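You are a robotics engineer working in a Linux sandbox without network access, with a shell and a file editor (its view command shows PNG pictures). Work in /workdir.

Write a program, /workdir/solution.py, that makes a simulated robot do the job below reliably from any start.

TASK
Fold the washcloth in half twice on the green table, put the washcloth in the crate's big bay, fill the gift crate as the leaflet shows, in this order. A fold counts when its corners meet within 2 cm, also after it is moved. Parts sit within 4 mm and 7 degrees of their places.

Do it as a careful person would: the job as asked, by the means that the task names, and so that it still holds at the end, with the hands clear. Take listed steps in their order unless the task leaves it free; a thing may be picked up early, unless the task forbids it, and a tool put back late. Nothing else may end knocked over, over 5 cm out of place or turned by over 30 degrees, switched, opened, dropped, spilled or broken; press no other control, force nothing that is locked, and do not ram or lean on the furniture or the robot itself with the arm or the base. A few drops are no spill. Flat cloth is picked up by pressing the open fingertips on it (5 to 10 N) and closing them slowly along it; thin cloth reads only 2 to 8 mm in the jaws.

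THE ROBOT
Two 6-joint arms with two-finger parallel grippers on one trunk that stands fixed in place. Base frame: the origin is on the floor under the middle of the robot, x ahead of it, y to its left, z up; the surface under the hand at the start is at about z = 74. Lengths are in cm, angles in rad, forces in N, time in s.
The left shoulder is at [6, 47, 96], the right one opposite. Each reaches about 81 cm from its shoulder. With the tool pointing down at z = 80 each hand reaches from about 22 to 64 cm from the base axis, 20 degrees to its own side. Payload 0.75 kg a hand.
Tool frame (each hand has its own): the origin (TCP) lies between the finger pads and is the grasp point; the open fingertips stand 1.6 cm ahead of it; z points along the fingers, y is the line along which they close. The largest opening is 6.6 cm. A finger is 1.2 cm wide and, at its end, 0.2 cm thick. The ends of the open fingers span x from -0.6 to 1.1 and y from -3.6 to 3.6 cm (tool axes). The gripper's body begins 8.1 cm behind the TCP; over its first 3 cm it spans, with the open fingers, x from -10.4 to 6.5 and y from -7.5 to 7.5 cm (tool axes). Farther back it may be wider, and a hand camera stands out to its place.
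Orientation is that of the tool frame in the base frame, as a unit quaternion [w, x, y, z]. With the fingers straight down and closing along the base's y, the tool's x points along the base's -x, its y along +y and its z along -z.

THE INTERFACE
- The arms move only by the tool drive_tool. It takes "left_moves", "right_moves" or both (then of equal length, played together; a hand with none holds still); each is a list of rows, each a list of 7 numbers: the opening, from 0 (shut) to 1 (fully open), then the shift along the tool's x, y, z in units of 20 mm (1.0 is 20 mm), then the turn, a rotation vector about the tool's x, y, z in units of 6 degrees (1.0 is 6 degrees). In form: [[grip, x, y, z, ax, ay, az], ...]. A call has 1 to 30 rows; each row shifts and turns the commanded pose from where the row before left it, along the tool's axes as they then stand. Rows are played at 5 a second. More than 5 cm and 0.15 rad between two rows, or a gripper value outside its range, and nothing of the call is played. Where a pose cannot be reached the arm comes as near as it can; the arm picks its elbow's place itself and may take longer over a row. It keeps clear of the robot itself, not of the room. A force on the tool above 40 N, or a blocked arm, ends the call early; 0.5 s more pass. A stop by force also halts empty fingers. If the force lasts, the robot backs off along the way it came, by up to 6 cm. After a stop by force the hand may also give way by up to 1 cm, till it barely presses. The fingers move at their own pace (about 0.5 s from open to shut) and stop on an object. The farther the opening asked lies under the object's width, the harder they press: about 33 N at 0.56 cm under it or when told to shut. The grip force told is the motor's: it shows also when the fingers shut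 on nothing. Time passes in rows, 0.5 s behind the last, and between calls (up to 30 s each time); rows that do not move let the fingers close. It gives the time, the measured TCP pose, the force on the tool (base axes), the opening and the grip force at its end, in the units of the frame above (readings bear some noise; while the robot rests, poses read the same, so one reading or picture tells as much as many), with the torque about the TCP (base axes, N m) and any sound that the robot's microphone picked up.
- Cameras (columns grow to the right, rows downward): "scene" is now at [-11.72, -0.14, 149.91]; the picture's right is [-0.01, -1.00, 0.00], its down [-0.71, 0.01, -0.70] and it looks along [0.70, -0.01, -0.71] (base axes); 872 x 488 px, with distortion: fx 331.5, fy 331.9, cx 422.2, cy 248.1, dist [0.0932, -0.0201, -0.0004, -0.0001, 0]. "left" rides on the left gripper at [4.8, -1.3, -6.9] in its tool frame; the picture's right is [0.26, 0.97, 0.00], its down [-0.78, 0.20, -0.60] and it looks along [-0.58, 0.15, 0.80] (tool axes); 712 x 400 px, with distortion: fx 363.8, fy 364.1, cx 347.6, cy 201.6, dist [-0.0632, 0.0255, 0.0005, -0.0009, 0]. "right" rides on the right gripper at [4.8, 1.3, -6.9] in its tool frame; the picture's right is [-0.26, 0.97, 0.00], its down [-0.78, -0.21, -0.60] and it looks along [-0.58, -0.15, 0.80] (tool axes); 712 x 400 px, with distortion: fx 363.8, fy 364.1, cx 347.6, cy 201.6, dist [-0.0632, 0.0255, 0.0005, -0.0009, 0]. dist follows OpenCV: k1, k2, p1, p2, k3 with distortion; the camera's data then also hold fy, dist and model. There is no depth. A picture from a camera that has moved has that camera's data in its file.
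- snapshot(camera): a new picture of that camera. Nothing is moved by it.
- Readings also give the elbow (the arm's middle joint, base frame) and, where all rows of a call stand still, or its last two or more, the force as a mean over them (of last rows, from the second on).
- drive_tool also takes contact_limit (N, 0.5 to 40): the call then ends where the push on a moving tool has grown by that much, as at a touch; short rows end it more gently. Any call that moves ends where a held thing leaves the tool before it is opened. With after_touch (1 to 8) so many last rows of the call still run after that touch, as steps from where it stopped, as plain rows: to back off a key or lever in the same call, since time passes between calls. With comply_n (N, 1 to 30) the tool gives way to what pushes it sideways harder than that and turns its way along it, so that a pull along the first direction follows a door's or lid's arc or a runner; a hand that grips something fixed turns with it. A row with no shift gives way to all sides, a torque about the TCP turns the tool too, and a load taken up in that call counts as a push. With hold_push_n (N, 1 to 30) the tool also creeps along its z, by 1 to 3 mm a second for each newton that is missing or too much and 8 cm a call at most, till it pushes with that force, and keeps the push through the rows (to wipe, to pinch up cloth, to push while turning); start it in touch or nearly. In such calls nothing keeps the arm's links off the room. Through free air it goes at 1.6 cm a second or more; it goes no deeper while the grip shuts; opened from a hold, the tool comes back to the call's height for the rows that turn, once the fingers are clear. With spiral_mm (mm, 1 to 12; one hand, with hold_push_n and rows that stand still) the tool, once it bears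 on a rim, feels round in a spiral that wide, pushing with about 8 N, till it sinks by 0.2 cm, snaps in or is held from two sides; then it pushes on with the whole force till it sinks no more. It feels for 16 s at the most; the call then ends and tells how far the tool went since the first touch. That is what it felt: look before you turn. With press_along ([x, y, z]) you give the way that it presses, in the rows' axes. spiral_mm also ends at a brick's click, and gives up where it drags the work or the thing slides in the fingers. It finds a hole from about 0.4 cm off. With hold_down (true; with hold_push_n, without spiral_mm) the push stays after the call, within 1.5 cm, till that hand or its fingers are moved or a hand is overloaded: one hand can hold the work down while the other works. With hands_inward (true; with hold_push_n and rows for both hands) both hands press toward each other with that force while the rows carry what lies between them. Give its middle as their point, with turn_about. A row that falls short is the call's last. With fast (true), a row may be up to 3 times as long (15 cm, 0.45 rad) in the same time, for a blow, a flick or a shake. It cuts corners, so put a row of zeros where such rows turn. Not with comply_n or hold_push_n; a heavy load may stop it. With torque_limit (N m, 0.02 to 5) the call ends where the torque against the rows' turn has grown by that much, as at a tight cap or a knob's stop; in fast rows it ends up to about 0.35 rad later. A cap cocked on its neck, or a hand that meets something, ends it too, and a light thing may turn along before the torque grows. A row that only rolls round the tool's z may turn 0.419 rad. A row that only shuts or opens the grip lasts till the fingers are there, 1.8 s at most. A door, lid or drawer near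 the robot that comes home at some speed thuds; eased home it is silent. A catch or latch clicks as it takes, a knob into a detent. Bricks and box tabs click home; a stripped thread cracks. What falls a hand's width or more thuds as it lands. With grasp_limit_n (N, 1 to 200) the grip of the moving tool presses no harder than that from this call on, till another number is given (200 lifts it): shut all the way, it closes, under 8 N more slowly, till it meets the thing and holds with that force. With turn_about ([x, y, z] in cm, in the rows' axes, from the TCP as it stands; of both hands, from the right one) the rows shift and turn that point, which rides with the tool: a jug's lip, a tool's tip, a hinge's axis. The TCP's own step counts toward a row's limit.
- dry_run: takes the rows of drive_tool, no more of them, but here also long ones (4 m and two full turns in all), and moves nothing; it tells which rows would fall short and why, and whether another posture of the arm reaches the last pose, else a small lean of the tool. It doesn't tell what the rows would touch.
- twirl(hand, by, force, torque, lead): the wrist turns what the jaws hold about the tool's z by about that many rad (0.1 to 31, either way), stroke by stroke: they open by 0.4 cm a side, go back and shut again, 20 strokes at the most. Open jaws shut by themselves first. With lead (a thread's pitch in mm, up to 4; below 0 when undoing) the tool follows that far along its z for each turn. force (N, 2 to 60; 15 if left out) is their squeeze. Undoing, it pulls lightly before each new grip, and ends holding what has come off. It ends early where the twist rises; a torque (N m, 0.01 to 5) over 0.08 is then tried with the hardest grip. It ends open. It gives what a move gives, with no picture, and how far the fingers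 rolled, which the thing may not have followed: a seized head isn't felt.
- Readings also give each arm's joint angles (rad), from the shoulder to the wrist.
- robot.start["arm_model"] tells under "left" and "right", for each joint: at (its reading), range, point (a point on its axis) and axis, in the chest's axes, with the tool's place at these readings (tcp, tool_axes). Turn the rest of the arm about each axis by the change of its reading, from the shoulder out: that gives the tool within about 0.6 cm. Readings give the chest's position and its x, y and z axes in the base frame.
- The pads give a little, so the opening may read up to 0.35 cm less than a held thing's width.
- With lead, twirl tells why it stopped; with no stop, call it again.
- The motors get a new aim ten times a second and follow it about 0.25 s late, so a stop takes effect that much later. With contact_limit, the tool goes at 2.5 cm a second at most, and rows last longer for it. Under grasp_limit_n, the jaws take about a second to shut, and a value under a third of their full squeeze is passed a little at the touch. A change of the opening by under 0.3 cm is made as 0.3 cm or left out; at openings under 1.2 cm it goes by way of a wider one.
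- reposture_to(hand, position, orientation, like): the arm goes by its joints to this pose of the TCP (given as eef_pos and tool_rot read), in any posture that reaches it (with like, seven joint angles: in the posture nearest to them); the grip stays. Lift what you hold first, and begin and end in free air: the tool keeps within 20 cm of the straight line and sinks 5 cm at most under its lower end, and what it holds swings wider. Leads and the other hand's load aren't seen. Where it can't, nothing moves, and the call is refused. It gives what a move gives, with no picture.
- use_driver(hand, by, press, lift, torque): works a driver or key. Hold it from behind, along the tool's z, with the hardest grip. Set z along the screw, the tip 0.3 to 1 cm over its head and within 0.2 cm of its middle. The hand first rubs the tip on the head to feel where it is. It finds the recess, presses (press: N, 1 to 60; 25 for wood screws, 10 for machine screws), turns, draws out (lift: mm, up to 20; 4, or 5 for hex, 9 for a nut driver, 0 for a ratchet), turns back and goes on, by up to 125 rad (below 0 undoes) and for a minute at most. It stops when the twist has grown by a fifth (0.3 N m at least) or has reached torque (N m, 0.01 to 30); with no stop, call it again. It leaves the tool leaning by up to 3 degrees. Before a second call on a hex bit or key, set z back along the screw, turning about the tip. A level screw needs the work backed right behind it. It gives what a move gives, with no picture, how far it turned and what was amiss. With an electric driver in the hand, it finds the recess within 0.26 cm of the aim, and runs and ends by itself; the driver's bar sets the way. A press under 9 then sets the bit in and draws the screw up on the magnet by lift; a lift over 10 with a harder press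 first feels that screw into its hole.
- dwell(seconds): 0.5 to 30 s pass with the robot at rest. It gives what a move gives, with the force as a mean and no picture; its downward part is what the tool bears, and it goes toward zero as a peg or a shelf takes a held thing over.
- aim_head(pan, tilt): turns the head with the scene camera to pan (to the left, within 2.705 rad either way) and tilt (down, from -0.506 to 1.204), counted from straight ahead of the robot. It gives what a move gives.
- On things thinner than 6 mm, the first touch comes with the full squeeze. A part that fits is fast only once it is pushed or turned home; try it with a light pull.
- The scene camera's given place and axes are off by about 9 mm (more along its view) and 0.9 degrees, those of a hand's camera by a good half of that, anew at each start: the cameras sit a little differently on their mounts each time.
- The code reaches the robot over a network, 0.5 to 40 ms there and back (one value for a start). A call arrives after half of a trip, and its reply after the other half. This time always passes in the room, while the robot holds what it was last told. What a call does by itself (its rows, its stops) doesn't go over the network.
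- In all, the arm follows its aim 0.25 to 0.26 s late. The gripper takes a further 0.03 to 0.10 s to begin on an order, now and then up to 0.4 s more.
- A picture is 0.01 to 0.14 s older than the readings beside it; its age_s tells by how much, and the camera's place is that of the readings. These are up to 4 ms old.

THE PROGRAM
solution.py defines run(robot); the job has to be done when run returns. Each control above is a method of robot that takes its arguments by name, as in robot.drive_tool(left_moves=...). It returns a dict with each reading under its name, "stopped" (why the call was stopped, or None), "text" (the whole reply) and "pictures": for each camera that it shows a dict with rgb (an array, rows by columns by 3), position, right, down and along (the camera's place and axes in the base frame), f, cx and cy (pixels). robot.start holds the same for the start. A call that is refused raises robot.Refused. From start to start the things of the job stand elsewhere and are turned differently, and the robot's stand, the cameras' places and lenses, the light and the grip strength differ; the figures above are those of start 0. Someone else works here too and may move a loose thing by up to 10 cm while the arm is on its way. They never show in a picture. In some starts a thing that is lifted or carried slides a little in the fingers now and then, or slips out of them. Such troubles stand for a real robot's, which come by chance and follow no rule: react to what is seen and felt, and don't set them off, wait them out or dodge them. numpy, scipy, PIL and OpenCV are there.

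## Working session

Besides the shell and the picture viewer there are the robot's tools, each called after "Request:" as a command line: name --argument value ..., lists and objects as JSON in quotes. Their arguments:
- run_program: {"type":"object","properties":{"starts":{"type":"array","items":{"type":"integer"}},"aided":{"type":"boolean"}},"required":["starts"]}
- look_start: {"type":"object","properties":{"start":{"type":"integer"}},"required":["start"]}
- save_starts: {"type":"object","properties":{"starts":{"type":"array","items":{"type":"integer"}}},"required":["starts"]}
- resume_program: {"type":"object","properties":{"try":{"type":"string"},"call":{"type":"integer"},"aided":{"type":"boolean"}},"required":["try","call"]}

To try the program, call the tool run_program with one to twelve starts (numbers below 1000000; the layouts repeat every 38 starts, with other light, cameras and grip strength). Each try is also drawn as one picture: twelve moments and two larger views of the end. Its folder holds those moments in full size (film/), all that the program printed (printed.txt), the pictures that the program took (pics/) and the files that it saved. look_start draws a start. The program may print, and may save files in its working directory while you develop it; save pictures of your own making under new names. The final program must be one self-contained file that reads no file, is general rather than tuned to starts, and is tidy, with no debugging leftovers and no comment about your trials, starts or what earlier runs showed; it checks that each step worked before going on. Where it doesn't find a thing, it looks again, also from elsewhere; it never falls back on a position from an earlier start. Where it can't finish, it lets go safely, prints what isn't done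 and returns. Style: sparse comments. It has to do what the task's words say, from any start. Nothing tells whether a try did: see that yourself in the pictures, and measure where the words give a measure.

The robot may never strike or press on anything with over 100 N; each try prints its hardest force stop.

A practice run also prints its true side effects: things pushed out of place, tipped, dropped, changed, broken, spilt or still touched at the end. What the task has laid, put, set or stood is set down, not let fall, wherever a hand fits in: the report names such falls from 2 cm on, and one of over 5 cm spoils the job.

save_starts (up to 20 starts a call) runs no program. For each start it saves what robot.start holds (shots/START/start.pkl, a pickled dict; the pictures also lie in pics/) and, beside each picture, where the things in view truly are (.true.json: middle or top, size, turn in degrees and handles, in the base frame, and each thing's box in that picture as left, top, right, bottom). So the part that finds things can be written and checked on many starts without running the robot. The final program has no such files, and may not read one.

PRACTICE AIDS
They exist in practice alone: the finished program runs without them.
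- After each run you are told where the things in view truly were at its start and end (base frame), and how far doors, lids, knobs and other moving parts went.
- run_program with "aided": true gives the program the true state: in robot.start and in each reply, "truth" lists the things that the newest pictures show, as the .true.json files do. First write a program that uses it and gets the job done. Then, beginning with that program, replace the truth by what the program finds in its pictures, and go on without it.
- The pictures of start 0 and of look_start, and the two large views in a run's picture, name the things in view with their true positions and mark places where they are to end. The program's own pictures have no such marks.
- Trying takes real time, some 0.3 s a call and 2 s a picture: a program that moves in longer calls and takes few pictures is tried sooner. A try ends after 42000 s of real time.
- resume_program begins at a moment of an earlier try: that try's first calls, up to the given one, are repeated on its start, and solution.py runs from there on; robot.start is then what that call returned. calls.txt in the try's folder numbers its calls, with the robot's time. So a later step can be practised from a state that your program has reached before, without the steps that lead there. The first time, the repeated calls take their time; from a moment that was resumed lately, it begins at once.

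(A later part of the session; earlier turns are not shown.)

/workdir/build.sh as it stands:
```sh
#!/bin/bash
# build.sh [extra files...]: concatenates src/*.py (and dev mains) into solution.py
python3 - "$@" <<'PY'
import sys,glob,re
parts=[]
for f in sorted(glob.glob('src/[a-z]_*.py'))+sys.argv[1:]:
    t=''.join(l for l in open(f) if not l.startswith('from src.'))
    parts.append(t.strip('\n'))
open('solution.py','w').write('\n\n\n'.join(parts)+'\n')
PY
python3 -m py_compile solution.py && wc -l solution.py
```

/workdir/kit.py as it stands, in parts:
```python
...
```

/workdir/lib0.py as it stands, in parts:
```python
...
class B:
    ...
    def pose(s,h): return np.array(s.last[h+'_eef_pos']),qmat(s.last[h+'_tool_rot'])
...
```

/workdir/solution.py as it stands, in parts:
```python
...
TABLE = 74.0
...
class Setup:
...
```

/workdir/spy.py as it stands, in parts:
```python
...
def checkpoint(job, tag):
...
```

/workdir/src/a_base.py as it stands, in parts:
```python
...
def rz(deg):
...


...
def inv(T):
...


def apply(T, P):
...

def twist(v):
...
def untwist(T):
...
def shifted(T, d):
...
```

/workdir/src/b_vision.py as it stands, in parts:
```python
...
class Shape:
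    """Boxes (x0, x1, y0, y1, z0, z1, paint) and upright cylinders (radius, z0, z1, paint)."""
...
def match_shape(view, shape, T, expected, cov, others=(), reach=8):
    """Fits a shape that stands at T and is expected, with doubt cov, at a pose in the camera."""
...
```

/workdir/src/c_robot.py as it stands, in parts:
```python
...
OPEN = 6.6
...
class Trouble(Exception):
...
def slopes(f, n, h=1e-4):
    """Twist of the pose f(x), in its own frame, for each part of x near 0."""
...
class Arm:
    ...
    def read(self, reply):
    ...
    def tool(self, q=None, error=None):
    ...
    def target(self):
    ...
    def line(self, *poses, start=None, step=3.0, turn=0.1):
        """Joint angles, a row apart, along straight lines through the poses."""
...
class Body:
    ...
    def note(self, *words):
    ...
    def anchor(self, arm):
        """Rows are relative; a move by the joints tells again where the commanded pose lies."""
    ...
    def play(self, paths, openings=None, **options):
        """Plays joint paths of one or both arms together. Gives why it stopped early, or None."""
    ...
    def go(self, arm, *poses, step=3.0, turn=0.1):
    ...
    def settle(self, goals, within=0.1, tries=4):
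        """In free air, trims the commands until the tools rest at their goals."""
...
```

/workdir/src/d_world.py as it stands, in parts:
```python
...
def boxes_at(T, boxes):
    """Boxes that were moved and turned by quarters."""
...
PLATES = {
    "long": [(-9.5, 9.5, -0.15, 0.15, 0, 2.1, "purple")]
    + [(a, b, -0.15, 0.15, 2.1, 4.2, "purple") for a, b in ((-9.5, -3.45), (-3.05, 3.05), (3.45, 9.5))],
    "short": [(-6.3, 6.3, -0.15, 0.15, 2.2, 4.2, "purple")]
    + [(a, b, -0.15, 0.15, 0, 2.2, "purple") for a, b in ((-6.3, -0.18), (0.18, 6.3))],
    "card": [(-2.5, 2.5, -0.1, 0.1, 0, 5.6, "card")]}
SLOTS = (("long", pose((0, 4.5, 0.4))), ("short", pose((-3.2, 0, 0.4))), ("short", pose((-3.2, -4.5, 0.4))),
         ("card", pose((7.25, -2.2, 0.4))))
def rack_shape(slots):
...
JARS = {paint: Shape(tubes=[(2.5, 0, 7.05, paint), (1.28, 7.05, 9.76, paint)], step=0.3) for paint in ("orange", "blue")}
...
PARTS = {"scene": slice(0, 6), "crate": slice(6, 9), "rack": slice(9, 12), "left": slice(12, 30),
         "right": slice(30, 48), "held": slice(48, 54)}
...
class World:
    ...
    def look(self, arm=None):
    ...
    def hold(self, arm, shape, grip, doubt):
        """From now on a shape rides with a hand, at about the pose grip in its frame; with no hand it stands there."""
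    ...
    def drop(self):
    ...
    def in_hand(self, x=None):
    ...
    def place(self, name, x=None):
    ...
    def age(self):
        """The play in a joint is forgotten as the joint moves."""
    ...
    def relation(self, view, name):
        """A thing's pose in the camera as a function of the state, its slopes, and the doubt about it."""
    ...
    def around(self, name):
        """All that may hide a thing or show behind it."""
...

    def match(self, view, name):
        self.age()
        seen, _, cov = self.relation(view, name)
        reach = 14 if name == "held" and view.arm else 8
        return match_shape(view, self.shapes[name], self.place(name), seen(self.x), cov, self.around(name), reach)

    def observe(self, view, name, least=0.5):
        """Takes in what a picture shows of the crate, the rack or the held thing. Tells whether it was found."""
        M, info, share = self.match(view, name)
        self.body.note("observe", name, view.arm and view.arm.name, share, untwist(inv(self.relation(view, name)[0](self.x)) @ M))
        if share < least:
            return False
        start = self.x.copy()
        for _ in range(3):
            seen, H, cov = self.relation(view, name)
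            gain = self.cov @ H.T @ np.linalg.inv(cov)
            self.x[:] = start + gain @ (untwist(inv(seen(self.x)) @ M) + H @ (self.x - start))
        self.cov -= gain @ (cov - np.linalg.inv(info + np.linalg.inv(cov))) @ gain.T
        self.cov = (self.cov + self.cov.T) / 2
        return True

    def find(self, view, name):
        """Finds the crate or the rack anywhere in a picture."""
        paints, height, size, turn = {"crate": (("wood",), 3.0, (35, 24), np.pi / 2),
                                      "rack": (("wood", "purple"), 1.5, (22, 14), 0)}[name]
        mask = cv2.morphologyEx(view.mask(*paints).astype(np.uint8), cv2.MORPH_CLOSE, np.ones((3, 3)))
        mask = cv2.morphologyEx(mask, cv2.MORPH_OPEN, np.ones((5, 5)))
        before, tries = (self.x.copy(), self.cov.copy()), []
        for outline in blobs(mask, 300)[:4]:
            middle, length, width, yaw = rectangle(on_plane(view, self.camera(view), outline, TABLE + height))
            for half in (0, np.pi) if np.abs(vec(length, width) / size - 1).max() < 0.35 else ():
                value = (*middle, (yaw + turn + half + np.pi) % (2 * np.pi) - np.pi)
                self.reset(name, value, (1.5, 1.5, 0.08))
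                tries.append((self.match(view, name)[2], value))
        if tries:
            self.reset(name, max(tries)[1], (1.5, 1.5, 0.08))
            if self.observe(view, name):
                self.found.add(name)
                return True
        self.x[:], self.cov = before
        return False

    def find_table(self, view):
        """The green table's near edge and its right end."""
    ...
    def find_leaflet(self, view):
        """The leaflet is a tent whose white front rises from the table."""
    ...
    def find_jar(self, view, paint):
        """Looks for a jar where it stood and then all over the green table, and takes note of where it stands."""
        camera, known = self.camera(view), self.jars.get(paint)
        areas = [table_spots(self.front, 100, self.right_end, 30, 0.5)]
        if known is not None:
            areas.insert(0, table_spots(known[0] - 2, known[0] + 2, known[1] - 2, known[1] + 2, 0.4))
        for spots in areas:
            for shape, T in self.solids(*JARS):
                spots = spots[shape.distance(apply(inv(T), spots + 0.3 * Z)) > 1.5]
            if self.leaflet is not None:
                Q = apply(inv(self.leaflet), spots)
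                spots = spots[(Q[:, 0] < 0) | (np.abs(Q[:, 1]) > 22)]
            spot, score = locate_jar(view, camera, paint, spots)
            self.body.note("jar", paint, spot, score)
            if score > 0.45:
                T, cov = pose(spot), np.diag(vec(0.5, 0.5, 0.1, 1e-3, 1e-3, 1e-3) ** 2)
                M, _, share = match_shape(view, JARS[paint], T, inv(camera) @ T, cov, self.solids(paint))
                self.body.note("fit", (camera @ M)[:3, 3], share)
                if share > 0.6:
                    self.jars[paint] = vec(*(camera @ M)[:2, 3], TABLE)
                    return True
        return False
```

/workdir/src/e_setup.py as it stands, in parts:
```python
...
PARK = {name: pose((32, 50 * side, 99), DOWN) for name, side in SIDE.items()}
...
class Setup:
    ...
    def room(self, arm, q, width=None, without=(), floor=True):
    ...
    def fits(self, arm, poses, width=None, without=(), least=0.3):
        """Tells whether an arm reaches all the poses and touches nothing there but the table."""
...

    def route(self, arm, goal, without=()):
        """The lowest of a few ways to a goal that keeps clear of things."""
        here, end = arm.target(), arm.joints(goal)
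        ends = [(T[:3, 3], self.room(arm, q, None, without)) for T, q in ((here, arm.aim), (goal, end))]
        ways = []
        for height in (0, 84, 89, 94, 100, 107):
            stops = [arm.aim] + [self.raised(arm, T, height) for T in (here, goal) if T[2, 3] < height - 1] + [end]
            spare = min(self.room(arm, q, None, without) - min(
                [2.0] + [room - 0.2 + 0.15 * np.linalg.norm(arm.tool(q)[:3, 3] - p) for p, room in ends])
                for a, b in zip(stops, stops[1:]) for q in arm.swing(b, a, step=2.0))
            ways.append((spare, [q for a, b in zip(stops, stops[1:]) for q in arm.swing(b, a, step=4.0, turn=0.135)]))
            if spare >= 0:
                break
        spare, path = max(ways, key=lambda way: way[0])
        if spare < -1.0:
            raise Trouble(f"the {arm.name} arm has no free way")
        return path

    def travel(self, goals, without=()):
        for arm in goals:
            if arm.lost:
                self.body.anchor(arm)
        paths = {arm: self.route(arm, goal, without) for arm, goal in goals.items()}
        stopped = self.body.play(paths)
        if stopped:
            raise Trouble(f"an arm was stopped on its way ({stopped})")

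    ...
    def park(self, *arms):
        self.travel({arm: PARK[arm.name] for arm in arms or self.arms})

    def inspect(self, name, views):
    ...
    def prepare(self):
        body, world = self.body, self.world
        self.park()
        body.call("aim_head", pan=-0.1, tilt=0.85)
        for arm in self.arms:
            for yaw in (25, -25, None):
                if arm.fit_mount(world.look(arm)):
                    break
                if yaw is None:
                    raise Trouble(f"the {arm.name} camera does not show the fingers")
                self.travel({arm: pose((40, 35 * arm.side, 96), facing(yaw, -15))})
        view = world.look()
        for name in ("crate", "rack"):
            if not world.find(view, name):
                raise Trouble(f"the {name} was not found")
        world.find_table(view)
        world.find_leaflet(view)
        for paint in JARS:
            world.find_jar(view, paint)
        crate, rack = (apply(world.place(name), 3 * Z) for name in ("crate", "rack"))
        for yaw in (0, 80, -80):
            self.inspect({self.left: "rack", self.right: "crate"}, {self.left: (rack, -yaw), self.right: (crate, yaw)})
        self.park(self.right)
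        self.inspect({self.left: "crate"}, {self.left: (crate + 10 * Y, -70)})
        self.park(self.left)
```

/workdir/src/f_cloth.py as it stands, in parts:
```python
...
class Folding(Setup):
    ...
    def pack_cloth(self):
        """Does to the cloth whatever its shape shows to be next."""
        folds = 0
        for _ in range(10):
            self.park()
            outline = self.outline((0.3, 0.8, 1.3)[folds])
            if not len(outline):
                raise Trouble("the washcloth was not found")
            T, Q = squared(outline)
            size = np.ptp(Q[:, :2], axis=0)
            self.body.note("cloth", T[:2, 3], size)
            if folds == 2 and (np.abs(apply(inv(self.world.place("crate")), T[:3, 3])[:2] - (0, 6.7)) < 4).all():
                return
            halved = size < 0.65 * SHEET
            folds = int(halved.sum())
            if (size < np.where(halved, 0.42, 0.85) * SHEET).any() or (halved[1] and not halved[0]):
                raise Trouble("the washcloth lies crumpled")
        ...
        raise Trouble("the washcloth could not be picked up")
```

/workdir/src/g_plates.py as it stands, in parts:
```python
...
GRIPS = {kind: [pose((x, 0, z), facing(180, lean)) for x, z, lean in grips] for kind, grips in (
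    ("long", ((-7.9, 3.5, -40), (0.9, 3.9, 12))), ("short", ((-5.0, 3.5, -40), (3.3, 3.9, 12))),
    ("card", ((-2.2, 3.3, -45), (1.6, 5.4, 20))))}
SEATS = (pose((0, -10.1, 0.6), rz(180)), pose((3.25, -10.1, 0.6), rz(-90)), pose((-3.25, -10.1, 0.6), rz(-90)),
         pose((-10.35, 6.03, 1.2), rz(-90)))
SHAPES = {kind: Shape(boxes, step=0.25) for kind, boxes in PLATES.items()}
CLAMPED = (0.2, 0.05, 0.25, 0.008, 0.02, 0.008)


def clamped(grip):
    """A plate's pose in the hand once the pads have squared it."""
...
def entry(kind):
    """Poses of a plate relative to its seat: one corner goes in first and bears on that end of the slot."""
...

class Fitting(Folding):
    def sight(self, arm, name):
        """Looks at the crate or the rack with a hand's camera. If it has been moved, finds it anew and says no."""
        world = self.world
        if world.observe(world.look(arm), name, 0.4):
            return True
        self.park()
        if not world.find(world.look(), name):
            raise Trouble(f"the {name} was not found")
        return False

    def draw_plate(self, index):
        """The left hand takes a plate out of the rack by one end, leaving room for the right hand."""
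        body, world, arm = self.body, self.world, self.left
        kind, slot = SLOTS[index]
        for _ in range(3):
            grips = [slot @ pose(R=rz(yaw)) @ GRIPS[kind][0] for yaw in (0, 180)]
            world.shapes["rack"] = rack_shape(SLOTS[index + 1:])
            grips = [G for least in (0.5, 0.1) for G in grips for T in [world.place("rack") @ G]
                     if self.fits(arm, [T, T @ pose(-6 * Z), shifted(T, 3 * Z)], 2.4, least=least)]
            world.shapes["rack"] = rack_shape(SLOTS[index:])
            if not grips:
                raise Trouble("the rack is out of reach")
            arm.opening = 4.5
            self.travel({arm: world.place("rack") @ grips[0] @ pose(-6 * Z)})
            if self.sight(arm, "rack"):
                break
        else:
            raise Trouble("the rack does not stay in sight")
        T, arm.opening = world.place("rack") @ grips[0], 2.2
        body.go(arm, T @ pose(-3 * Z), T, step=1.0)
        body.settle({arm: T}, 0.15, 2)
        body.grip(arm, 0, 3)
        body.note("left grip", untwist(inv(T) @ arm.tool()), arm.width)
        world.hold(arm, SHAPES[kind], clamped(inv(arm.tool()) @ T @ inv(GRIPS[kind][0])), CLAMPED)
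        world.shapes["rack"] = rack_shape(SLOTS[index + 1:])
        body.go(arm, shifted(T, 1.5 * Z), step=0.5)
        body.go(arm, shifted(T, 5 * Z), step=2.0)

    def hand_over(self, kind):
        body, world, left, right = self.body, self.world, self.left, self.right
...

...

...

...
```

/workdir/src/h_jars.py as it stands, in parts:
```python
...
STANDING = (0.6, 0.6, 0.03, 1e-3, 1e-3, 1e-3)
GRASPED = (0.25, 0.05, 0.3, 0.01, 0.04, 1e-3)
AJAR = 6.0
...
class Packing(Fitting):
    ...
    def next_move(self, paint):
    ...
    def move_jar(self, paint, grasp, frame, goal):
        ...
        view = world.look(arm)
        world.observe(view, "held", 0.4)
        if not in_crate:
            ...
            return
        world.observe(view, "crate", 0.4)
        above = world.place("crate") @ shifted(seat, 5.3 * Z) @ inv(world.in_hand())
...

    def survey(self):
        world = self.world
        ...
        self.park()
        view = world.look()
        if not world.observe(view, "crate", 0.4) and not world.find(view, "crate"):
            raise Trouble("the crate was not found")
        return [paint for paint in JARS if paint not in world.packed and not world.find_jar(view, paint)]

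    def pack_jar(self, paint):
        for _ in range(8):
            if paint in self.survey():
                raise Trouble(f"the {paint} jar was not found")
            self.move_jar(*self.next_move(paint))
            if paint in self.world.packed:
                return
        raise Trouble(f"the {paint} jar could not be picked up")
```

```bash
cd /workdir; python3 - <<'E'
p='src/d_world.py'; s=open(p).read()
a=s.index('    def match(self'); b=s.index('    def find(self')
s=s[:a]+'''    def match(self, view, name):
        """A thing's pose in a picture, the information on it, the share of its edges found, and the surprise."""
        self.age()
        seen, _, cov = self.relation(view, name)
        reach = 14 if name == "held" and view.arm else 8
        M, info, share = match_shape(view, self.shapes[name], self.place(name), seen(self.x), cov, self.around(name), reach)
        miss = untwist(inv(seen(self.x)) @ M)
        return M, info, share, miss @ np.linalg.solve(cov, miss)

    def loosen(self, name):
        """Allows for a thing having been pushed, or having slid in the fingers."""
        if name != "held":
            spread = np.diag((1.5, 1.5, 0.08))
        elif self.holder:
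            spread = slopes(lambda d: twist(d) @ self.in_hand(), 6) * (0.6, 0.02, 0.6, 0.004, 0.1, 0.004)
        else:
            spread = np.diag((1.0, 1.0, 0, 0, 0, 0))
        self.cov[PARTS[name], PARTS[name]] += spread @ spread.T

    def observe(self, view, name, least=0.55):
        """Takes in what a picture shows of the crate, the rack or the held thing. Tells whether it was found."""
        M, info, share, surprise = self.match(view, name)
        if share < 0.75 or surprise > 40:
            cov = self.cov.copy()
            self.loosen(name)
            wide = self.match(view, name)
            self.body.note("wide", share, surprise, wide[2:])
            if wide[2] > max(least, share + (0.15 if surprise <= 40 else -0.03)):
                M, info, share, surprise = wide
            else:
                self.cov = cov
        self.body.note("observe", name, view.arm and view.arm.name, share, surprise, untwist(inv(self.relation(view, name)[0](self.x)) @ M))
        if share < least:
            return False
        start = self.x.copy()
        for _ in range(3):
            seen, H, cov = self.relation(view, name)
            gain = self.cov @ H.T @ np.linalg.inv(cov)
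            self.x[:] = start + gain @ (untwist(inv(seen(self.x)) @ M) + H @ (self.x - start))
        self.cov -= gain @ (cov - np.linalg.inv(info + np.linalg.inv(cov))) @ gain.T
        self.cov = (self.cov + self.cov.T) / 2
        return True

'''+s[b:]
open(p,'w').write(s)

p='src/e_setup.py'; s=open(p).read()
s=s.replace('''    def travel(self, goals, without=()):
        for arm in goals:
            if arm.lost:
                self.body.anchor(arm)
        paths = {arm: self.route(arm, goal, without) for arm, goal in goals.items()}
''','''    def travel(self, goals, last=None):
        """Takes hands to their goals; one of them may be held back to arrive last."""
        for arm in goals:
            if arm.lost:
                self.body.anchor(arm)
        paths = {arm: self.route(arm, goal) for arm, goal in goals.items()}
        if last:
            wait = max(len(path) for arm, path in paths.items() if arm is not last) + 4 - len(paths[last])
            paths[last] = [last.aim] * wait + paths[last]
''')
s=s.replace("def route(self, arm, goal, without=()):","def route(self, arm, goal):").replace("self.room(arm, q, None, without)","self.room(arm, q)")
s=s.replace('''        self.travel({arm: PARK[arm.name] for arm in arms or self.arms})
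''','''        goals = {arm: PARK[arm.name] for arm in arms or self.arms
                 if arm.lost or not np.allclose(arm.target(), PARK[arm.name], atol=0.3)}
        if goals:
            self.travel(goals)

    def survey(self):
        """With both hands parked, sees where everything stands now. Gives the jars that do not show."""
        world = self.world
        self.park()
        view = world.look()
        for name in ("crate", "rack"):
            if not (name in world.found and world.observe(view, name, 0.7) or world.find(view, name)):
                if name not in world.found:
                    raise Trouble(f"the {name} was not found")
        if world.front is None:
            world.find_table(view)
        if world.leaflet is None:
            world.find_leaflet(view)
        return [paint for paint in JARS if paint not in world.packed and not world.find_jar(view, paint)]
''')
a=s.index('        view = world.look()\n        for name in ("crate", "rack"):\n            if not world.find(view, name)'); b=s.index('        crate, rack = (apply')
s=s[:a]+'        self.survey()\n'+s[b:]
s=s.replace('''        self.park(self.left)
''','').replace('''{self.left: (crate + 10 * Y, -70)})''','''{self.left: (crate + 10 * Y, -70)})
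        world.leaflet = None''')
open(p,'w').write(s)

p='src/f_cloth.py'; s=open(p).read()
s=s.replace('''        for _ in range(10):
            self.park()
''','''        for _ in range(10):
            self.survey()
''')
open(p,'w').write(s)

p='src/g_plates.py'; s=open(p).read()
a=s.index('class Fitting')
s=s[:a]+'''class Fitting(Folding):
    def draw_plate(self, index):
        """The left hand takes a plate out of the rack by one end, leaving room for the right hand."""
        body, world, arm = self.body, self.world, self.left
        kind, slot = SLOTS[index]
        for _ in range(3):
            grips = [slot @ pose(R=rz(yaw)) @ GRIPS[kind][0] for yaw in (0, 180)]
            world.shapes["rack"] = rack_shape(SLOTS[index + 1:])
            grips = [G for least in (0.5, 0.1) for G in grips for T in [world.place("rack") @ G]
                     if self.fits(arm, [T, T @ pose(-6 * Z), shifted(T, 3 * Z)], 2.4, least=least)]
            world.shapes["rack"] = rack_shape(SLOTS[index:])
            if not grips:
                raise Trouble("the rack is out of reach")
            arm.opening, planned = 4.5, world.place("rack") @ grips[0]
            self.travel({arm: planned @ pose(-6 * Z)})
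            if not world.observe(world.look(arm), "rack"):
                self.survey()
            elif np.linalg.norm((world.place("rack") @ grips[0] - planned)[:3, 3]) < 1:
                break
        else:
            raise Trouble("the rack does not stay in sight")
        T, arm.opening = world.place("rack") @ grips[0], 2.2
        body.go(arm, T @ pose(-3 * Z), T, step=1.0)
        body.settle({arm: T}, 0.15, 2)
        body.grip(arm, 0, 3)
        body.note("left grip", untwist(inv(T) @ arm.tool()), arm.width)
        world.hold(arm, SHAPES[kind], clamped(inv(arm.tool()) @ T @ inv(GRIPS[kind][0])), CLAMPED)
        world.shapes["rack"] = rack_shape(SLOTS[index + 1:])
        out = arm.line(shifted(T, 1.5 * Z), step=0.5)
        body.play({arm: out + arm.line(shifted(T, 5 * Z), start=out[-1], step=2.0)})
        body.note("drawn", arm.width)

    def hand_over(self, kind):
        body, world, left, right = self.body, self.world, self.left, self.right
        grip = GRIPS[kind][1]
        meeting = pose((34, 0, 80), rz(-90)) @ pose(-grip[0, 3] * X)
        right.opening = 4.5
        self.travel({left: meeting @ inv(world.in_hand()), right: meeting @ grip @ pose(-6 * Z)}, last=right)
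        if not any([world.observe(world.look(arm), "held", 0.45) for arm in (None, right)]):
            return False
        T, right.opening = world.place("held") @ grip, 2.2
        stopped = body.go(right, T @ pose(-3 * Z), T, step=1.0)
        body.settle({right: T}, 0.15, 2)
        body.grip(right, 0, 3)
        body.note("right grip", stopped, untwist(inv(T) @ right.tool()), right.width, self.truth())
        world.hold(right, SHAPES[kind], clamped(inv(right.tool()) @ world.place("held")), CLAMPED)
        away = left.line(left.target() @ pose(-7 * Z), step=2.0)
        body.play({left: [left.aim] * 2 + away}, {left: [2.4]})
        return True

    def off_seat(self, seat):
        """How far the held or standing plate is from its seat, at the worst of its points."""
        P = self.world.shapes["held"].P
        return np.linalg.norm(apply(inv(self.world.place("crate") @ seat) @ self.world.place("held"), P) - P, axis=1).max()

    def watch(self, *views):
        """Takes in what pictures show of the crate and the plate. Tells whether both were found."""
        found = [[self.world.observe(view, name, 0.45) for name in ("crate", "held")] for view in views]
        return np.any(found, 0).all()

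    def insert(self, kind, seat):
        body, world, arm = self.body, self.world, self.right

        def poses():
            return [world.place("crate") @ seat @ T @ inv(world.in_hand()) for T in entry(kind)]

        for _ in range(3):
            above = shifted(poses()[0], 1.0 * Z)
            self.travel({arm: above, self.left: PARK["left"]})
            if not self.watch(world.look(), world.look(arm)):
                return False
            body.note("hover", self.truth())
            way = poses()
            body.go(arm, way[0], step=0.5)
            body.settle({arm: way[0]}, 0.1)
            stopped = body.play({arm: arm.line(*way[1:-1], step=0.35, turn=0.03)})
            body.note("entry", stopped, untwist(inv(way[-2]) @ arm.tool()), arm.force)
            stopped = stopped or body.play({arm: arm.line(way[-1], step=0.4)}, contact_limit=18)
            found = self.watch(world.look(arm), world.look())
            body.note("seat", stopped, found, untwist(inv(way[-1]) @ arm.tool()), arm.force, self.off_seat(seat), self.truth())
            if self.off_seat(seat) < 0.9:
                break
            body.go(arm, shifted(arm.target(), (above[2, 3] - arm.target()[2, 3]) * Z), step=0.7)
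        else:
            raise Trouble(f"the {kind} plate does not go in")
        world.hold(None, SHAPES[kind], world.place("crate") @ seat, SEATED)
        body.play({arm: [arm.aim] * 2 + arm.line(arm.target() @ pose(-7 * Z), step=1.5)}, {arm: [1.4] * 5 + [OPEN]})
        found = self.watch(world.look(arm))
        body.note("seated", found, self.off_seat(seat), self.truth())
        world.drop()
        world.shapes["crate"] = Shape(world.shapes["crate"].boxes + boxes_at(seat, PLATES[kind]))
        return True

    def pack_plate(self, index):
        kind = SLOTS[index][0]
        self.draw_plate(index)
        if not self.hand_over(kind) or not self.insert(kind, SEATS[index]):
            raise Trouble(f"the {kind} plate was lost")
'''
s=s.replace("CLAMPED = (0.2, 0.05, 0.25, 0.008, 0.02, 0.008)\n","CLAMPED = (0.2, 0.05, 0.25, 0.008, 0.02, 0.008)\nSEATED = (0.15, 0.1, 0.3, 0.01, 0.02, 0.005)\n")
open(p,'w').write(s)

p='src/h_jars.py'; s=open(p).read()
a=s.index('    def survey(self)'); b=s.index('    def pack_jar')
s=s[:a]+s[b:]
s=s.replace("GRASPED = (0.25, 0.05, 0.3, 0.01, 0.04, 1e-3)","GRASPED = (0.25, 0.1, 0.3, 0.006, 0.012, 1e-3)")
s=s.replace('''            self.move_jar(*self.next_move(paint))
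''','''            self.move_jar(*self.next_move(paint))
            self.world.drop()
''')
s=s.replace('world.observe(view, "held", 0.4)','world.observe(view, "held")').replace('world.observe(view, "crate", 0.4)','world.observe(view, "crate", 0.45)')
open(p,'w').write(s)
E
sed -n '/def prepare/,$p' src/e_setup.py; cat cl.py | head -30; python3 t28.py | awk '{print}' | cut -c1-190
```

```text
    def prepare(self):
        body, world = self.body, self.world
        self.park()
        body.call("aim_head", pan=-0.1, tilt=0.85)
        for arm in self.arms:
            for yaw in (25, -25, None):
                if arm.fit_mount(world.look(arm)):
                    break
                if yaw is None:
                    raise Trouble(f"the {arm.name} camera does not show the fingers")
                self.travel({arm: pose((40, 35 * arm.side, 96), facing(yaw, -15))})
        self.survey()
        crate, rack = (apply(world.place(name), 3 * Z) for name in ("crate", "rack"))
        for yaw in (0, 80, -80):
            self.inspect({self.left: "rack", self.right: "crate"}, {self.left: (rack, -yaw), self.right: (crate, yaw)})
        self.park(self.right)
        self.inspect({self.left: "crate"}, {self.left: (crate + 10 * Y, -70)})
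        world.leaflet = None
def cloth_points(job, arm=None, z=74.3):
    v=job.world.look(arm); m=v.mask('cloth').astype(np.uint8)
    m=cv2.morphologyEx(m,cv2.MORPH_OPEN,np.ones((3,3)))
    warm=v.img[...,0]+v.img[...,1]-2*v.img[...,2]
    level=(np.median(warm[m>0])+np.median(warm[v.mask('table')]))/2
    warm=np.where(cv2.morphologyEx(m,cv2.MORPH_CLOSE,np.ones((7,7)))>0,np.maximum(warm,level+20),np.where(cv2.dilate(m,np.ones((5,5)))>0,warm,0))
    B=blobs(cv2.resize(warm.astype(np.float32),None,fx=3,fy=3)>level,2000)
    uv=(np.vstack(B if arm else B[:1])-1)/3
    v.free=cv2.erode(v.free.astype(np.uint8),np.ones((7,7)))>0
    return on_plane(v,job.world.camera(v),uv[v.sees(uv)],z)[:,:2]
def sharpen(P,c,u,span=6):
    lines=[]
    for s in (45,-45):
        d=rz(s)[:2,:2]@u; n=vec(-d[1],d[0]); a,b=(P-c)@d,(P-c)@n
        k=vec(0,0)
        for tol in (1.5,0.6,0.25):
            m=(a>1.0)&(a<span)&(np.abs(b-np.polyval(k,a))<np.minimum(tol,.8*a))
            if m.sum()<15 or np.ptp(a[m])<1.5: return None
            k=np.polyfit(a[m],b[m],1)
        lines.append((n-k[0]*d,k[1]))
    return c+np.linalg.solve([l[0] for l in lines],[l[1] for l in lines])
def true_corners(job):
    t=job.body.robot.truth.get('washcloth',[{}])[0]
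    return np.array(t.get('own_corners',np.zeros((4,3)))),t.get('top_z'),t.get('lies_open')
def cloth_corners(job):
    P=cloth_points(job)
    mid,a,b,yaw=rectangle(P); yaw=(yaw+np.pi/4)%(np.pi/2)-np.pi/4
    R=rexp(Z*yaw)[:2,:2]; C=[]
    for d in ((-1,1),(-1,-1),(1,-1),(1,1)):
        c=P[np.argmax(P@R@d)]; s=sharpen(P,c,-unit(R@d)); C.append(c if s is None else s)
0 True True True ora 1.00/0.89 e0.3 |blu 1.17/1.00 e0.2 |pin 1.20/0.94 e0.1 |gre 1.20/0.95 e0.3 |whi 1.20/0.98 e0.2 |bla 1.20/0.88 e0.1 
1 True True True ora 1.08/0.98 e0.5 |blu 1.20/0.83 e0.2 |pin 1.20/0.97 e0.4 |gre 1.20/0.89 e0.3 |whi 1.20/1.00 e0.3 |bla 1.13/0.90 e0.5 
2 True True True ora 1.07/1.00 e0.4 |blu 1.03/0.95 e0.4 |pin 0.00/0.00 e-1.0!|gre 1.14/0.96 e0.2 |whi 0.85/0.67 e19.8!|bla 0.88/0.93 e0.6 
3 True True True ora 1.04/0.87 e0.5 |blu 1.15/0.98 e0.4 |pin 1.20/0.95 e0.5 |gre 1.20/0.85 e0.3 |whi 1.20/0.97 e0.2 |bla 1.07/0.82 e0.2 
4 True True False ora* 0.12/0.00 e-1.0!|blu 1.00/0.95 e0.4 |pin* 0.09/0.00 e-1.0!|gre 1.08/0.95 e0.3 |whi 0.87/0.99 e0.4 |bla* 0.30/0.00 e-1.0!
5 True True True ora* 0.14/0.00 e-1.0!|blu* 0.07/0.00 e-1.0!|pin 1.16/0.97 e0.2 |gre 1.20/0.98 e0.0 |whi 0.86/1.00 e0.2 |bla 1.20/0.96 e0.1 
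6 True True True ora* 0.94/0.94 e0.4 |blu* 0.19/0.00 e-1.0!|pin 1.06/0.93 e0.5 |gre 0.94/0.73 e0.4 |whi 1.20/0.99 e0.4 |bla 1.14/0.87 e0.2 
7 True True True ora 1.04/0.92 e0.3 |blu 1.06/0.91 e0.3 |pin 1.14/0.93 e0.1 |gre 1.11/0.86 e0.2 |whi 1.20/1.00 e0.2 |bla 1.08/0.93 e0.3 
8 True True True ora 0.93/0.86 e0.2 |blu 1.15/0.87 e0.1 |pin 1.18/0.95 e0.1 |gre 1.09/0.96 e0.1 |whi 1.20/0.87 e0.1 |bla 1.14/0.78 e0.3 
9 True True True ora 0.68/0.00 e-1.0!|blu 1.11/0.88 e0.1 |pin* 0.82/0.87 e0.1 |gre 1.09/0.84 e0.1 |whi 1.12/0.99 e0.1 |bla 1.01/0.91 e0.1 
10 True True True ora 1.09/0.99 e0.2 |blu 1.09/0.90 e0.3 |pin 1.17/0.92 e0.2 |gre 1.05/0.90 e0.4 |whi 1.20/1.00 e0.4 |bla 1.15/0.88 e0.2 
11 True True True ora 1.13/0.93 e0.2 |blu 1.06/0.94 e0.1 |pin 1.20/0.93 e0.0 |gre 1.17/0.84 e0.0 |whi 0.91/1.00 e0.1 |bla 1.14/0.87 e0.1 
12 True True True ora 1.10/0.91 e0.2 |blu 1.09/0.85 e0.2 |pin 1.19/0.93 e0.2 |gre 1.18/0.88 e0.2 |whi 1.20/0.99 e0.1 |bla 1.14/0.84 e0.1 
13 True True True ora 1.05/0.93 e0.3 |blu 1.16/0.98 e0.4 |pin 1.19/0.93 e0.3 |gre 1.20/0.98 e0.3 |whi 1.20/1.00 e0.2 |bla 1.11/0.95 e0.3 
14 True True False ora 0.73/0.96 e0.3 |blu 1.13/0.99 e0.3 |pin 1.09/0.86 e0.2 |gre* 0.10/0.00 e-1.0!|whi* 1.09/0.97 e0.1 |bla* 0.32/0.00 e-1.0!
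15 True True True ora 1.14/0.94 e0.1 |blu 1.07/0.89 e0.2 |pin 1.20/0.96 e0.1 |gre 1.12/0.91 e0.1 |whi 0.87/0.90 e0.1 |bla 1.11/0.89 e0.1 
16 True True True ora* 0.00/0.00 e-1.0!|blu 0.95/0.88 e0.4 |pin 1.19/0.90 e0.5 |gre* 0.68/0.84 e0.4 |whi 1.16/1.00 e0.3 |bla 1.10/0.84 e0.2 
17 True True True ora 1.11/0.92 e0.1 |blu 1.15/0.99 e0.1 |pin 1.20/0.90 e0.2 |gre 1.09/0.85 e0.1 |whi 1.20/0.96 e0.1 |bla 1.00/0.89 e0.3 
18 True True True ora* 0.50/0.92 e0.1 |blu 1.00/0.96 e0.1 |pin 1.20/0.91 e0.1 |gre* 0.14/0.00 e-1.0!|whi 0.96/0.96 e0.0 |bla 1.03/0.85 e0.1 
19 True True True ora 1.15/0.89 e0.3 |blu 1.10/0.92 e0.2 |pin 1.20/0.90 e0.2 |gre 1.14/0.91 e0.2 |whi 1.20/0.96 e0.2 |bla 0.84/0.96 e0.2 
20 True True True ora 0.99/0.76 e0.6 |blu 1.14/0.97 e0.3 |pin 1.20/0.96 e0.4 |gre 1.15/0.95 e0.5 |whi 1.20/0.93 e0.3 |bla 1.07/0.93 e0.4 
21 True True True ora 1.11/0.88 e0.3 |blu 1.11/0.98 e0.3 |pin 1.20/0.91 e0.2 |gre 1.09/0.86 e0.2 |whi 1.20/1.00 e0.3 |bla 1.09/0.89 e0.4 
22 True True True ora 1.07/0.99 e0.2 |blu 1.01/0.90 e0.0 |pin 0.82/0.68 e2.3!|gre* 0.02/0.00 e-1.0!|whi 1.11/1.00 e0.2 |bla* 0.42/0.00 e-1.0!
23 True True False ora* 0.00/0.00 e-1.0!|blu 0.82/0.99 e0.1 |pin* 0.09/0.00 e-1.0!|gre 1.20/0.84 e0.1 |whi 1.20/0.90 e0.1 |bla 1.20/0.93 e0.1 
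24 True True True ora 1.10/0.95 e0.4 |blu 1.14/0.91 e0.6 |pin 1.20/0.90 e0.5 |gre 1.20/0.95 e0.6 |whi 1.20/0.97 e0.4 |bla 1.15/0.92 e0.4 
25 True True True ora 0.66/0.86 e0.3 |blu 1.10/0.89 e0.1 |pin 0.78/0.98 e0.1 |gre* 0.35/0.00 e-1.0!|whi 1.20/0.97 e0.2 |bla* 0.64/0.00 e-1.0!
26 True True True ora 1.07/0.92 e0.3 |blu 1.09/0.91 e0.3 |pin 0.90/0.90 e0.3 |gre 1.16/0.93 e0.2 |whi 1.05/0.95 e0.2 |bla 0.59/0.96 e0.5 
27 True True False ora 1.05/0.92 e0.2 |blu 1.06/0.98 e0.2 |pin* 0.74/0.00 e-1.0!|gre* 0.00/0.00 e-1.0!|whi 0.54/0.00 e-1.0!|bla 0.64/0.87 e0.2 
28 True True True ora 1.09/0.91 e0.1 |blu 1.06/0.98 e0.2 |pin 1.08/0.93 e0.2 |gre 1.20/0.86 e0.2 |whi 1.20/0.98 e0.1 |bla 1.11/0.93 e0.1 
29 True True True ora 1.00/0.98 e0.2 |blu 1.09/0.96 e0.1 |pin 1.20/0.85 e0.1 |gre 1.19/0.93 e0.1 |whi 1.15/0.98 e0.2 |bla 1.14/0.85 e0.1 
30 True True False ora 1.07/1.00 e0.1 |blu 1.10/0.95 e0.1 |pin 1.19/0.84 e0.1 |gre 1.18/0.93 e0.1 |whi 1.20/1.00 e0.1 |bla 1.12/0.93 e0.2 
31 True True True ora 1.13/0.90 e0.6 |blu 1.08/0.86 e0.4 |pin 1.20/0.91 e0.5 |gre* -0.37/0.00 e-1.0!|whi 1.20/0.95 e0.5 |bla 1.20/0.95 e0.1 
32 True True True ora* 0.44/0.00 e-1.0!|blu 1.01/0.85 e0.3 |pin 1.19/0.93 e0.1 |gre* 0.00/0.00 e-1.0!|whi 1.20/0.99 e0.2 |bla 1.10/0.93 e0.2 
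33 True True True ora 1.07/0.95 e0.8 |blu 1.02/0.91 e0.5 |pin 1.12/0.94 e0.7 |gre 1.11/0.89 e0.4 |whi 1.20/0.97 e0.4 |bla 0.94/0.85 e0.6 
34 True True True ora* 0.07/0.00 e-1.0!|blu 1.14/0.87 e0.2 |pin 1.09/0.98 e0.3 |gre* 0.73/0.92 e0.2 |whi 1.20/0.98 e0.2 |bla 0.95/0.90 e0.2 
35 True True True ora 0.99/0.82 e0.1 |blu 1.09/0.91 e0.1 |pin 1.16/0.93 e0.1 |gre* 0.73/0.65 e0.2 |whi 1.19/0.93 e0.0 |bla 0.95/0.80 e0.1 
36 True True True ora 1.12/1.00 e0.3 |blu 1.01/0.98 e0.1 |pin 1.11/0.91 e0.3 |gre 1.18/0.85 e0.1 |whi 1.20/0.96 e0.2 |bla 1.12/0.88 e0.1 
37 True True True ora 1.10/0.91 e0.5 |blu 1.03/0.84 e0.6 |pin* 0.02/0.00 e-1.0!|gre 1.04/0.92 e0.3 |whi* 0.48/0.00 e-1.0!|bla 0.33/0.00 e-1.0!
```

```bash
cd /workdir; sed -i 's/                if share > 0.6:/                if share > 0.72:/' src/d_world.py; grep -n "def tc" -A8 cl.py
cat > src/i_job.py <<'E'
from src.h_jars import *


# The job

class Job(Packing):
    def steps(self):
        plates = [(name, self.pack_plate, index) for index, name in enumerate(
            ("the long divider", "the first short divider", "the second short divider", "the gift card"))]
        jars = [(f"the {paint} jar", self.pack_jar, paint) for paint in JARS]
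        return [("finding things", self.prepare), ("the washcloth", self.pack_cloth), *plates[:3], *jars, plates[3],
                ("clearing the hands", self.park)]

    def let_go(self):
        """Lowers whatever a hand holds until it rests, opens the hand and parks it."""
        for arm in self.arms:
            try:
                if arm.opening == 0 and arm.width > 0.04:
                    T = arm.target()
                    self.body.play({arm: arm.line(shifted(T, (TABLE + 1.6 - T[2, 3]) * Z), step=0.5)}, contact_limit=12)
                self.world.drop()
                self.body.grip(arm, min(OPEN, arm.width + 1.2))
                self.body.go(arm, arm.target() @ pose(-6 * Z), step=1.5)
                self.park(arm)
            except (Trouble, self.body.robot.Refused):
                continue


def run(robot):
    job = Job(robot)
    steps = job.steps()
    for done, (_, step, *arguments) in enumerate(steps):
        try:
            step(*arguments)
        except (Trouble, robot.Refused) as trouble:
            job.let_go()
            print(f"Stopped: {trouble}. Not done: {', '.join(name for name, *_ in steps[done:])}.")
            return
E
cat > full.py <<'E'
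Setup.fresh=False
def tc(job,tag):
    t=job.body.robot.truth.get('washcloth',[{}])[0]; C=np.array(t.get('own_corners',np.zeros((4,3))))
    D=C[:,None]-C; note('CORNERS',tag,C.ravel(),'xy',np.linalg.norm(D[...,:2],axis=2)[np.triu_indices(4,1)],'3d',np.linalg.norm(D,axis=2).max())
def traced(job):
    for name in ('fold_first','fold_second','stow'):
        def wrap(f,name=name):
            def g(*a):
                tc(job,'before '+name); checkpoint(job,'pre_'+name); f(*a)
            return g
        setattr(job,name,wrap(getattr(job,name)))
def do_steps(job,first=0,skip=(),last=99):
    traced(job)
    for k,(name,step,*a) in enumerate(job.steps()):
        if k<first or k in skip or k>last: continue
        try: step(*a)
        except (Trouble,job.body.robot.Refused) as e:
            note('TROUBLE',name,e); print('TROUBLE',name,e); checkpoint(job,f'trouble{k}'); job.let_go()
            if k in (0,2,3,4): return
        if k==1: tc(job,'end')
        note('DONE',name,job.body.robot.last['time']); checkpoint(job,f's{k}')
E
cat > m25.py <<'E'
@guarded
def run(robot):
    do_steps(Job(robot))
E
cat > lg.sh <<'E'
#!/bin/bash
# lg.sh RUN [pattern]: short view of logs
for f in runs/$1*/log.txt; do echo "== $f"; grep -E "${2:-TROUBLE|STOPPED|REFUSED|CORNERS|DONE|wide|placed|seated|Error|line [0-9]}" $f | cut -c1-${3:-170}; done
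E
chmod +x lg.sh; ./build.sh spy.py kit.py full.py m25.py; python3 -m pyflakes solution.py 2>/dev/null | head
```

```text
65:def tc(job,tag):
66-    job.world.look(); T,top,op=true_corners(job); note(tag,T,top,op,'max gap',max(np.linalg.norm(a-b) for a in T for b in T)); return T
67-def sweep(job,keys,step=1.5,**k):
68-    """keys: arm -> list of tool poses; equal counts"""
69-    paths={a:[] for a in keys}; A={a:a.target() for a in keys}
70-    for i in range(len(next(iter(keys.values())))):
71-        d=[untwist(inv(A[a])@keys[a][i]) for a in keys]
72-        n=int(max(max(np.linalg.norm(e[:3])/step,np.linalg.norm(e[3:])/.12) for e in d))+1
73-        for a in keys:
1825 solution.py
```

Request:
run_program --starts '[1]' --aided true

```text
start 1: the program ran to its end; ended at 507 s after 354 calls; force stops 0; side effects: none; picture: runs/037_start1/film.png
truly, at the start (base frame, cm): washcloth middle [42.2, 5.2, 74.4], its own corners [[27.4, 20.0, 74.3], [27.2, -9.4, 74.3], [56.5, -9.3, 74.4], [57.2, 19.6, 74.3]], 100% lying open; green table top [65.5, -3.0, 74.0], turned -90.0 degrees; crate's big bay top [38.3, -23.3, 74.6], turned -90.0 degrees; long divider middle [45.6, 32.4, 76.5], turned -94.0 degrees; short divider middle [41.3, 36.0, 76.5], turned -94.0 degrees; short divider middle [36.8, 36.3, 76.5], turned -94.0 degrees; gift card middle [38.3, 25.7, 77.2], turned -94.0 degrees; bath oil bottle middle [66.1, -30.2, 78.9], turned -20.0 degrees; bath foam bottle middle [55.2, -48.0, 78.9], turned 92.0 degrees; bath salt jar middle [75.2, -31.2, 77.7], turned 9.0 degrees; body scrub jar middle [67.7, -40.3, 77.7], turned 106.0 degrees; body butter jar middle [62.2, -20.0, 77.2], turned 94.0 degrees; clay mask jar middle [67.8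, -52.2, 77.2], turned 135.0 degrees; divider rack middle [41.1, 32.8, 74.7], turned -94.0 degrees; lane divider middle [61.0, -80.5, 76.9], turned -90.0 degrees; lane divider middle [61.0, -85.5, 76.9], turned -90.0 degrees
truly, at the end (base frame, cm): washcloth middle [38.9, -22.4, 76.0], its own corners [[46.3, -14.7, 75.0], [44.7, -17.0, 76.7], [46.2, -16.2, 76.1], [46.7, -16.0, 75.5]], 26% lying open; green table top [65.5, -3.0, 74.0], turned -90.0 degrees; crate's big bay top [38.4, -23.3, 74.6], turned -90.0 degrees; long divider middle [38.5, -40.1, 76.7], turned -180.0 degrees; short divider middle [41.7, -40.1, 76.7], turned -90.0 degrees; short divider middle [35.4, -40.0, 76.7], turned -90.0 degrees; gift card middle [28.0, -24.0, 78.0], turned -90.0 degrees; bath oil bottle middle [44.8, -36.7, 79.5], turned -80.0 degrees; bath foam bottle middle [44.8, -43.4, 79.5], turned 49.0 degrees; bath salt jar middle [79.3, -39.6, 77.7], turned 4.0 degrees; body scrub jar middle [38.4, -43.2, 78.3], turned 54.0 degrees; body butter jar middle [32.0, -36.9, 77.8], turned 23.0 degrees; clay mask jar middle [32.0, -43.1, 77.8], turned 101.0 degrees; divider rack middle [40.8, 32.8, 74.7], turned -94.0 degrees; gift crate middle [38.1, -30.0, 76.6], turned -90.0 degrees
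TROUBLE the pink jar an arm was stopped on its way (stopped in row 6 (right hand): the arm was blocked; the commanded pose is now the measured one)
```

```bash
cd /workdir; ./lg.sh 037
```

```text
== runs/037_start1/log.txt
012 wide 0.66 0.35 (0.67 0.50)
015 wide 0.73 0.25 (0.73 0.20)
019 DONE finding things 27.80
022 CORNERS before fold_first [27.4 20.  74.3 27.2 -9.4 74.3 56.5 -9.3 74.4 57.2 19.6 74.3] xy [29.4  41.3  29.8  29.3  41.73 28.91] 3d 41.73
040 CORNERS before fold_second [45.6 20.3 74.3 45.2 -9.3 74.4 46.1 -8.1 74.8 46.1 21.6 74.8] xy [29.6  28.4   1.39  1.5  30.91 29.7 ] 3d 30.92
058 CORNERS before stow [46.6 13.1 74.3 45.9 13.  76.2 46.8 13.7 75.5 47.1 14.3 74.8] xy [0.71 0.63 1.3  1.14 1.77 0.67] 3d 2.26
072 CORNERS end [ 46.3 -14.7  75.   44.6 -17.   76.7  46.2 -16.2  76.1  46.7 -16.1  75.5] xy [2.86 1.5  1.46 1.79 2.28 0.51] 3d 3.33
072 DONE the washcloth 115.90
082 wide 0.71 0.60 (0.71 2.02)
088 wide 0.69 1.82 (0.71 0.71)
097 wide 0.74 0.17 (0.79 0.12)
097 wide 0.48 0.25 (0.51 0.15)
099 wide 0.66 0.28 (0.67 0.23)
099 seated True 0.18 (true [  0.  -10.1   2.7] est [ -0.04 -10.15   2.59] yaw -180.00 -180.00 tilt 0 0.30 crate [ 38.4 -30. ])
099 DONE the long divider 154.10
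109 wide 0.73 0.21 (0.75 0.43)
125 wide 0.64 1.03 (0.68 0.31)
125 wide 0.42 0.59 (0.73 0.84)
127 wide 0.62 0.80 (0.62 0.62)
127 seated True 0.10 (true [  3.3 -10.    2.7] est [  3.31 -10.12   2.71] yaw -90.00 -90.20 tilt 0 0.20 crate [ 38.4 -30. ])
127 DONE the first short divider 194.20
129 wide 0.72 2.49 (0.93 1.33)
145 wide 0.72 5.14 (0.71 0.72)
150 STOPPED drive_tool stopped in row 6 (right hand): the force on the tool changed by as much as was asked; the commanded pose now lies on the row's line, as far along a
165 wide 0.65 0.83 (0.65 0.61)
165 wide 0.53 0.18 (0.69 0.55)
167 wide 0.58 1.56 (0.58 0.09)
167 seated True 0.19 (true [ -3.  -10.    2.7] est [ -3.09 -10.1    2.75] yaw -90.00 -89.90 tilt 0 0.20 crate [ 38.4 -30. ])
167 DONE the second short divider 249.30
180 wide 0.57 2.19 (0.60 2.65)
188 wide 0.65 4.63 (0.66 3.00)
188 placed [-0.04  0.06] (true [ 6.4 -6.7  5.5] est [ 6.46 -6.78  5.48] yaw -80.00 -45.00 tilt 0 0.00 crate [ 38.4 -30. ])
188 DONE the orange jar 278.60
200 wide 0.63 1.22 (0.63 0.03)
210 wide 0.68 1.14 (0.69 0.12)
210 placed [-0.09 -0.08] (true [  6.4 -13.4   5.5] est [  6.41 -13.44   5.5 ] yaw 49.00 -45.00 tilt 0 0.00 crate [ 38.4 -30. ])
210 DONE the blue jar 306.10
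214 wide 0.02 0.09 (0.91 12.55)
247 STOPPED drive_tool stopped in row 6 (right hand): the arm was blocked; the commanded pose is now the measured one
247 TROUBLE the pink jar an arm was stopped on its way (stopped in row 6 (right hand): the arm was blocked; the commanded pose is now the measured one)
255 DONE the pink jar 371.90
266 wide 0.58 1.39 (0.63 0.90)
276 wide 0.61 0.58 (0.60 0.65)
276 placed [-0.02  0.14] (true [  0.  -13.2   4.3] est [ -0.02 -13.22   4.28] yaw 54.00 -45.00 tilt 0 0.00 crate [ 38.4 -30. ])
276 DONE the green jar 397.20
298 wide 0.75 0.63 (0.74 0.13)
298 placed [ 0.11 -0.05] (true [-6.4 -6.9  3.8] est [-6.39 -6.89  3.8 ] yaw 23.00 -45.00 tilt 0 0.00 crate [ 38.4 -30. ])
298 DONE the white jar 425.70
310 wide 0.63 0.37 (0.65 0.90)
319 wide 0.74 0.40 (0.74 0.05)
319 placed [0.11 0.21] (true [ -6.4 -13.1   3.8] est [ -6.39 -13.15   3.79] yaw 101.00 -45.00 tilt 0 0.00 crate [ 38.4 -30. ])
319 DONE the black jar 454.10
321 wide 0.58 1.06 (0.63 0.96)
334 wide 0.61 0.54 (0.56 0.69)
341 wide 0.24 0.02 (0.62 7.01)
341 wide 0.21 0.75 (0.63 3.87)
345 wide 0.74 4.01 (0.82 1.50)
351 wide 0.24 0.19 (0.40 4.28)
351 wide 0.71 0.53 (0.75 0.15)
353 wide 0.68 0.39 (0.69 0.31)
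353 seated True 0.06 (true [-10.4   6.    4. ] est [-10.38   6.02   4.04] yaw -90.00 -89.80 tilt 0 0.00 crate [ 38.4 -30. ])
353 DONE the gift card 503.10
354 DONE clearing the hands 507.00
```

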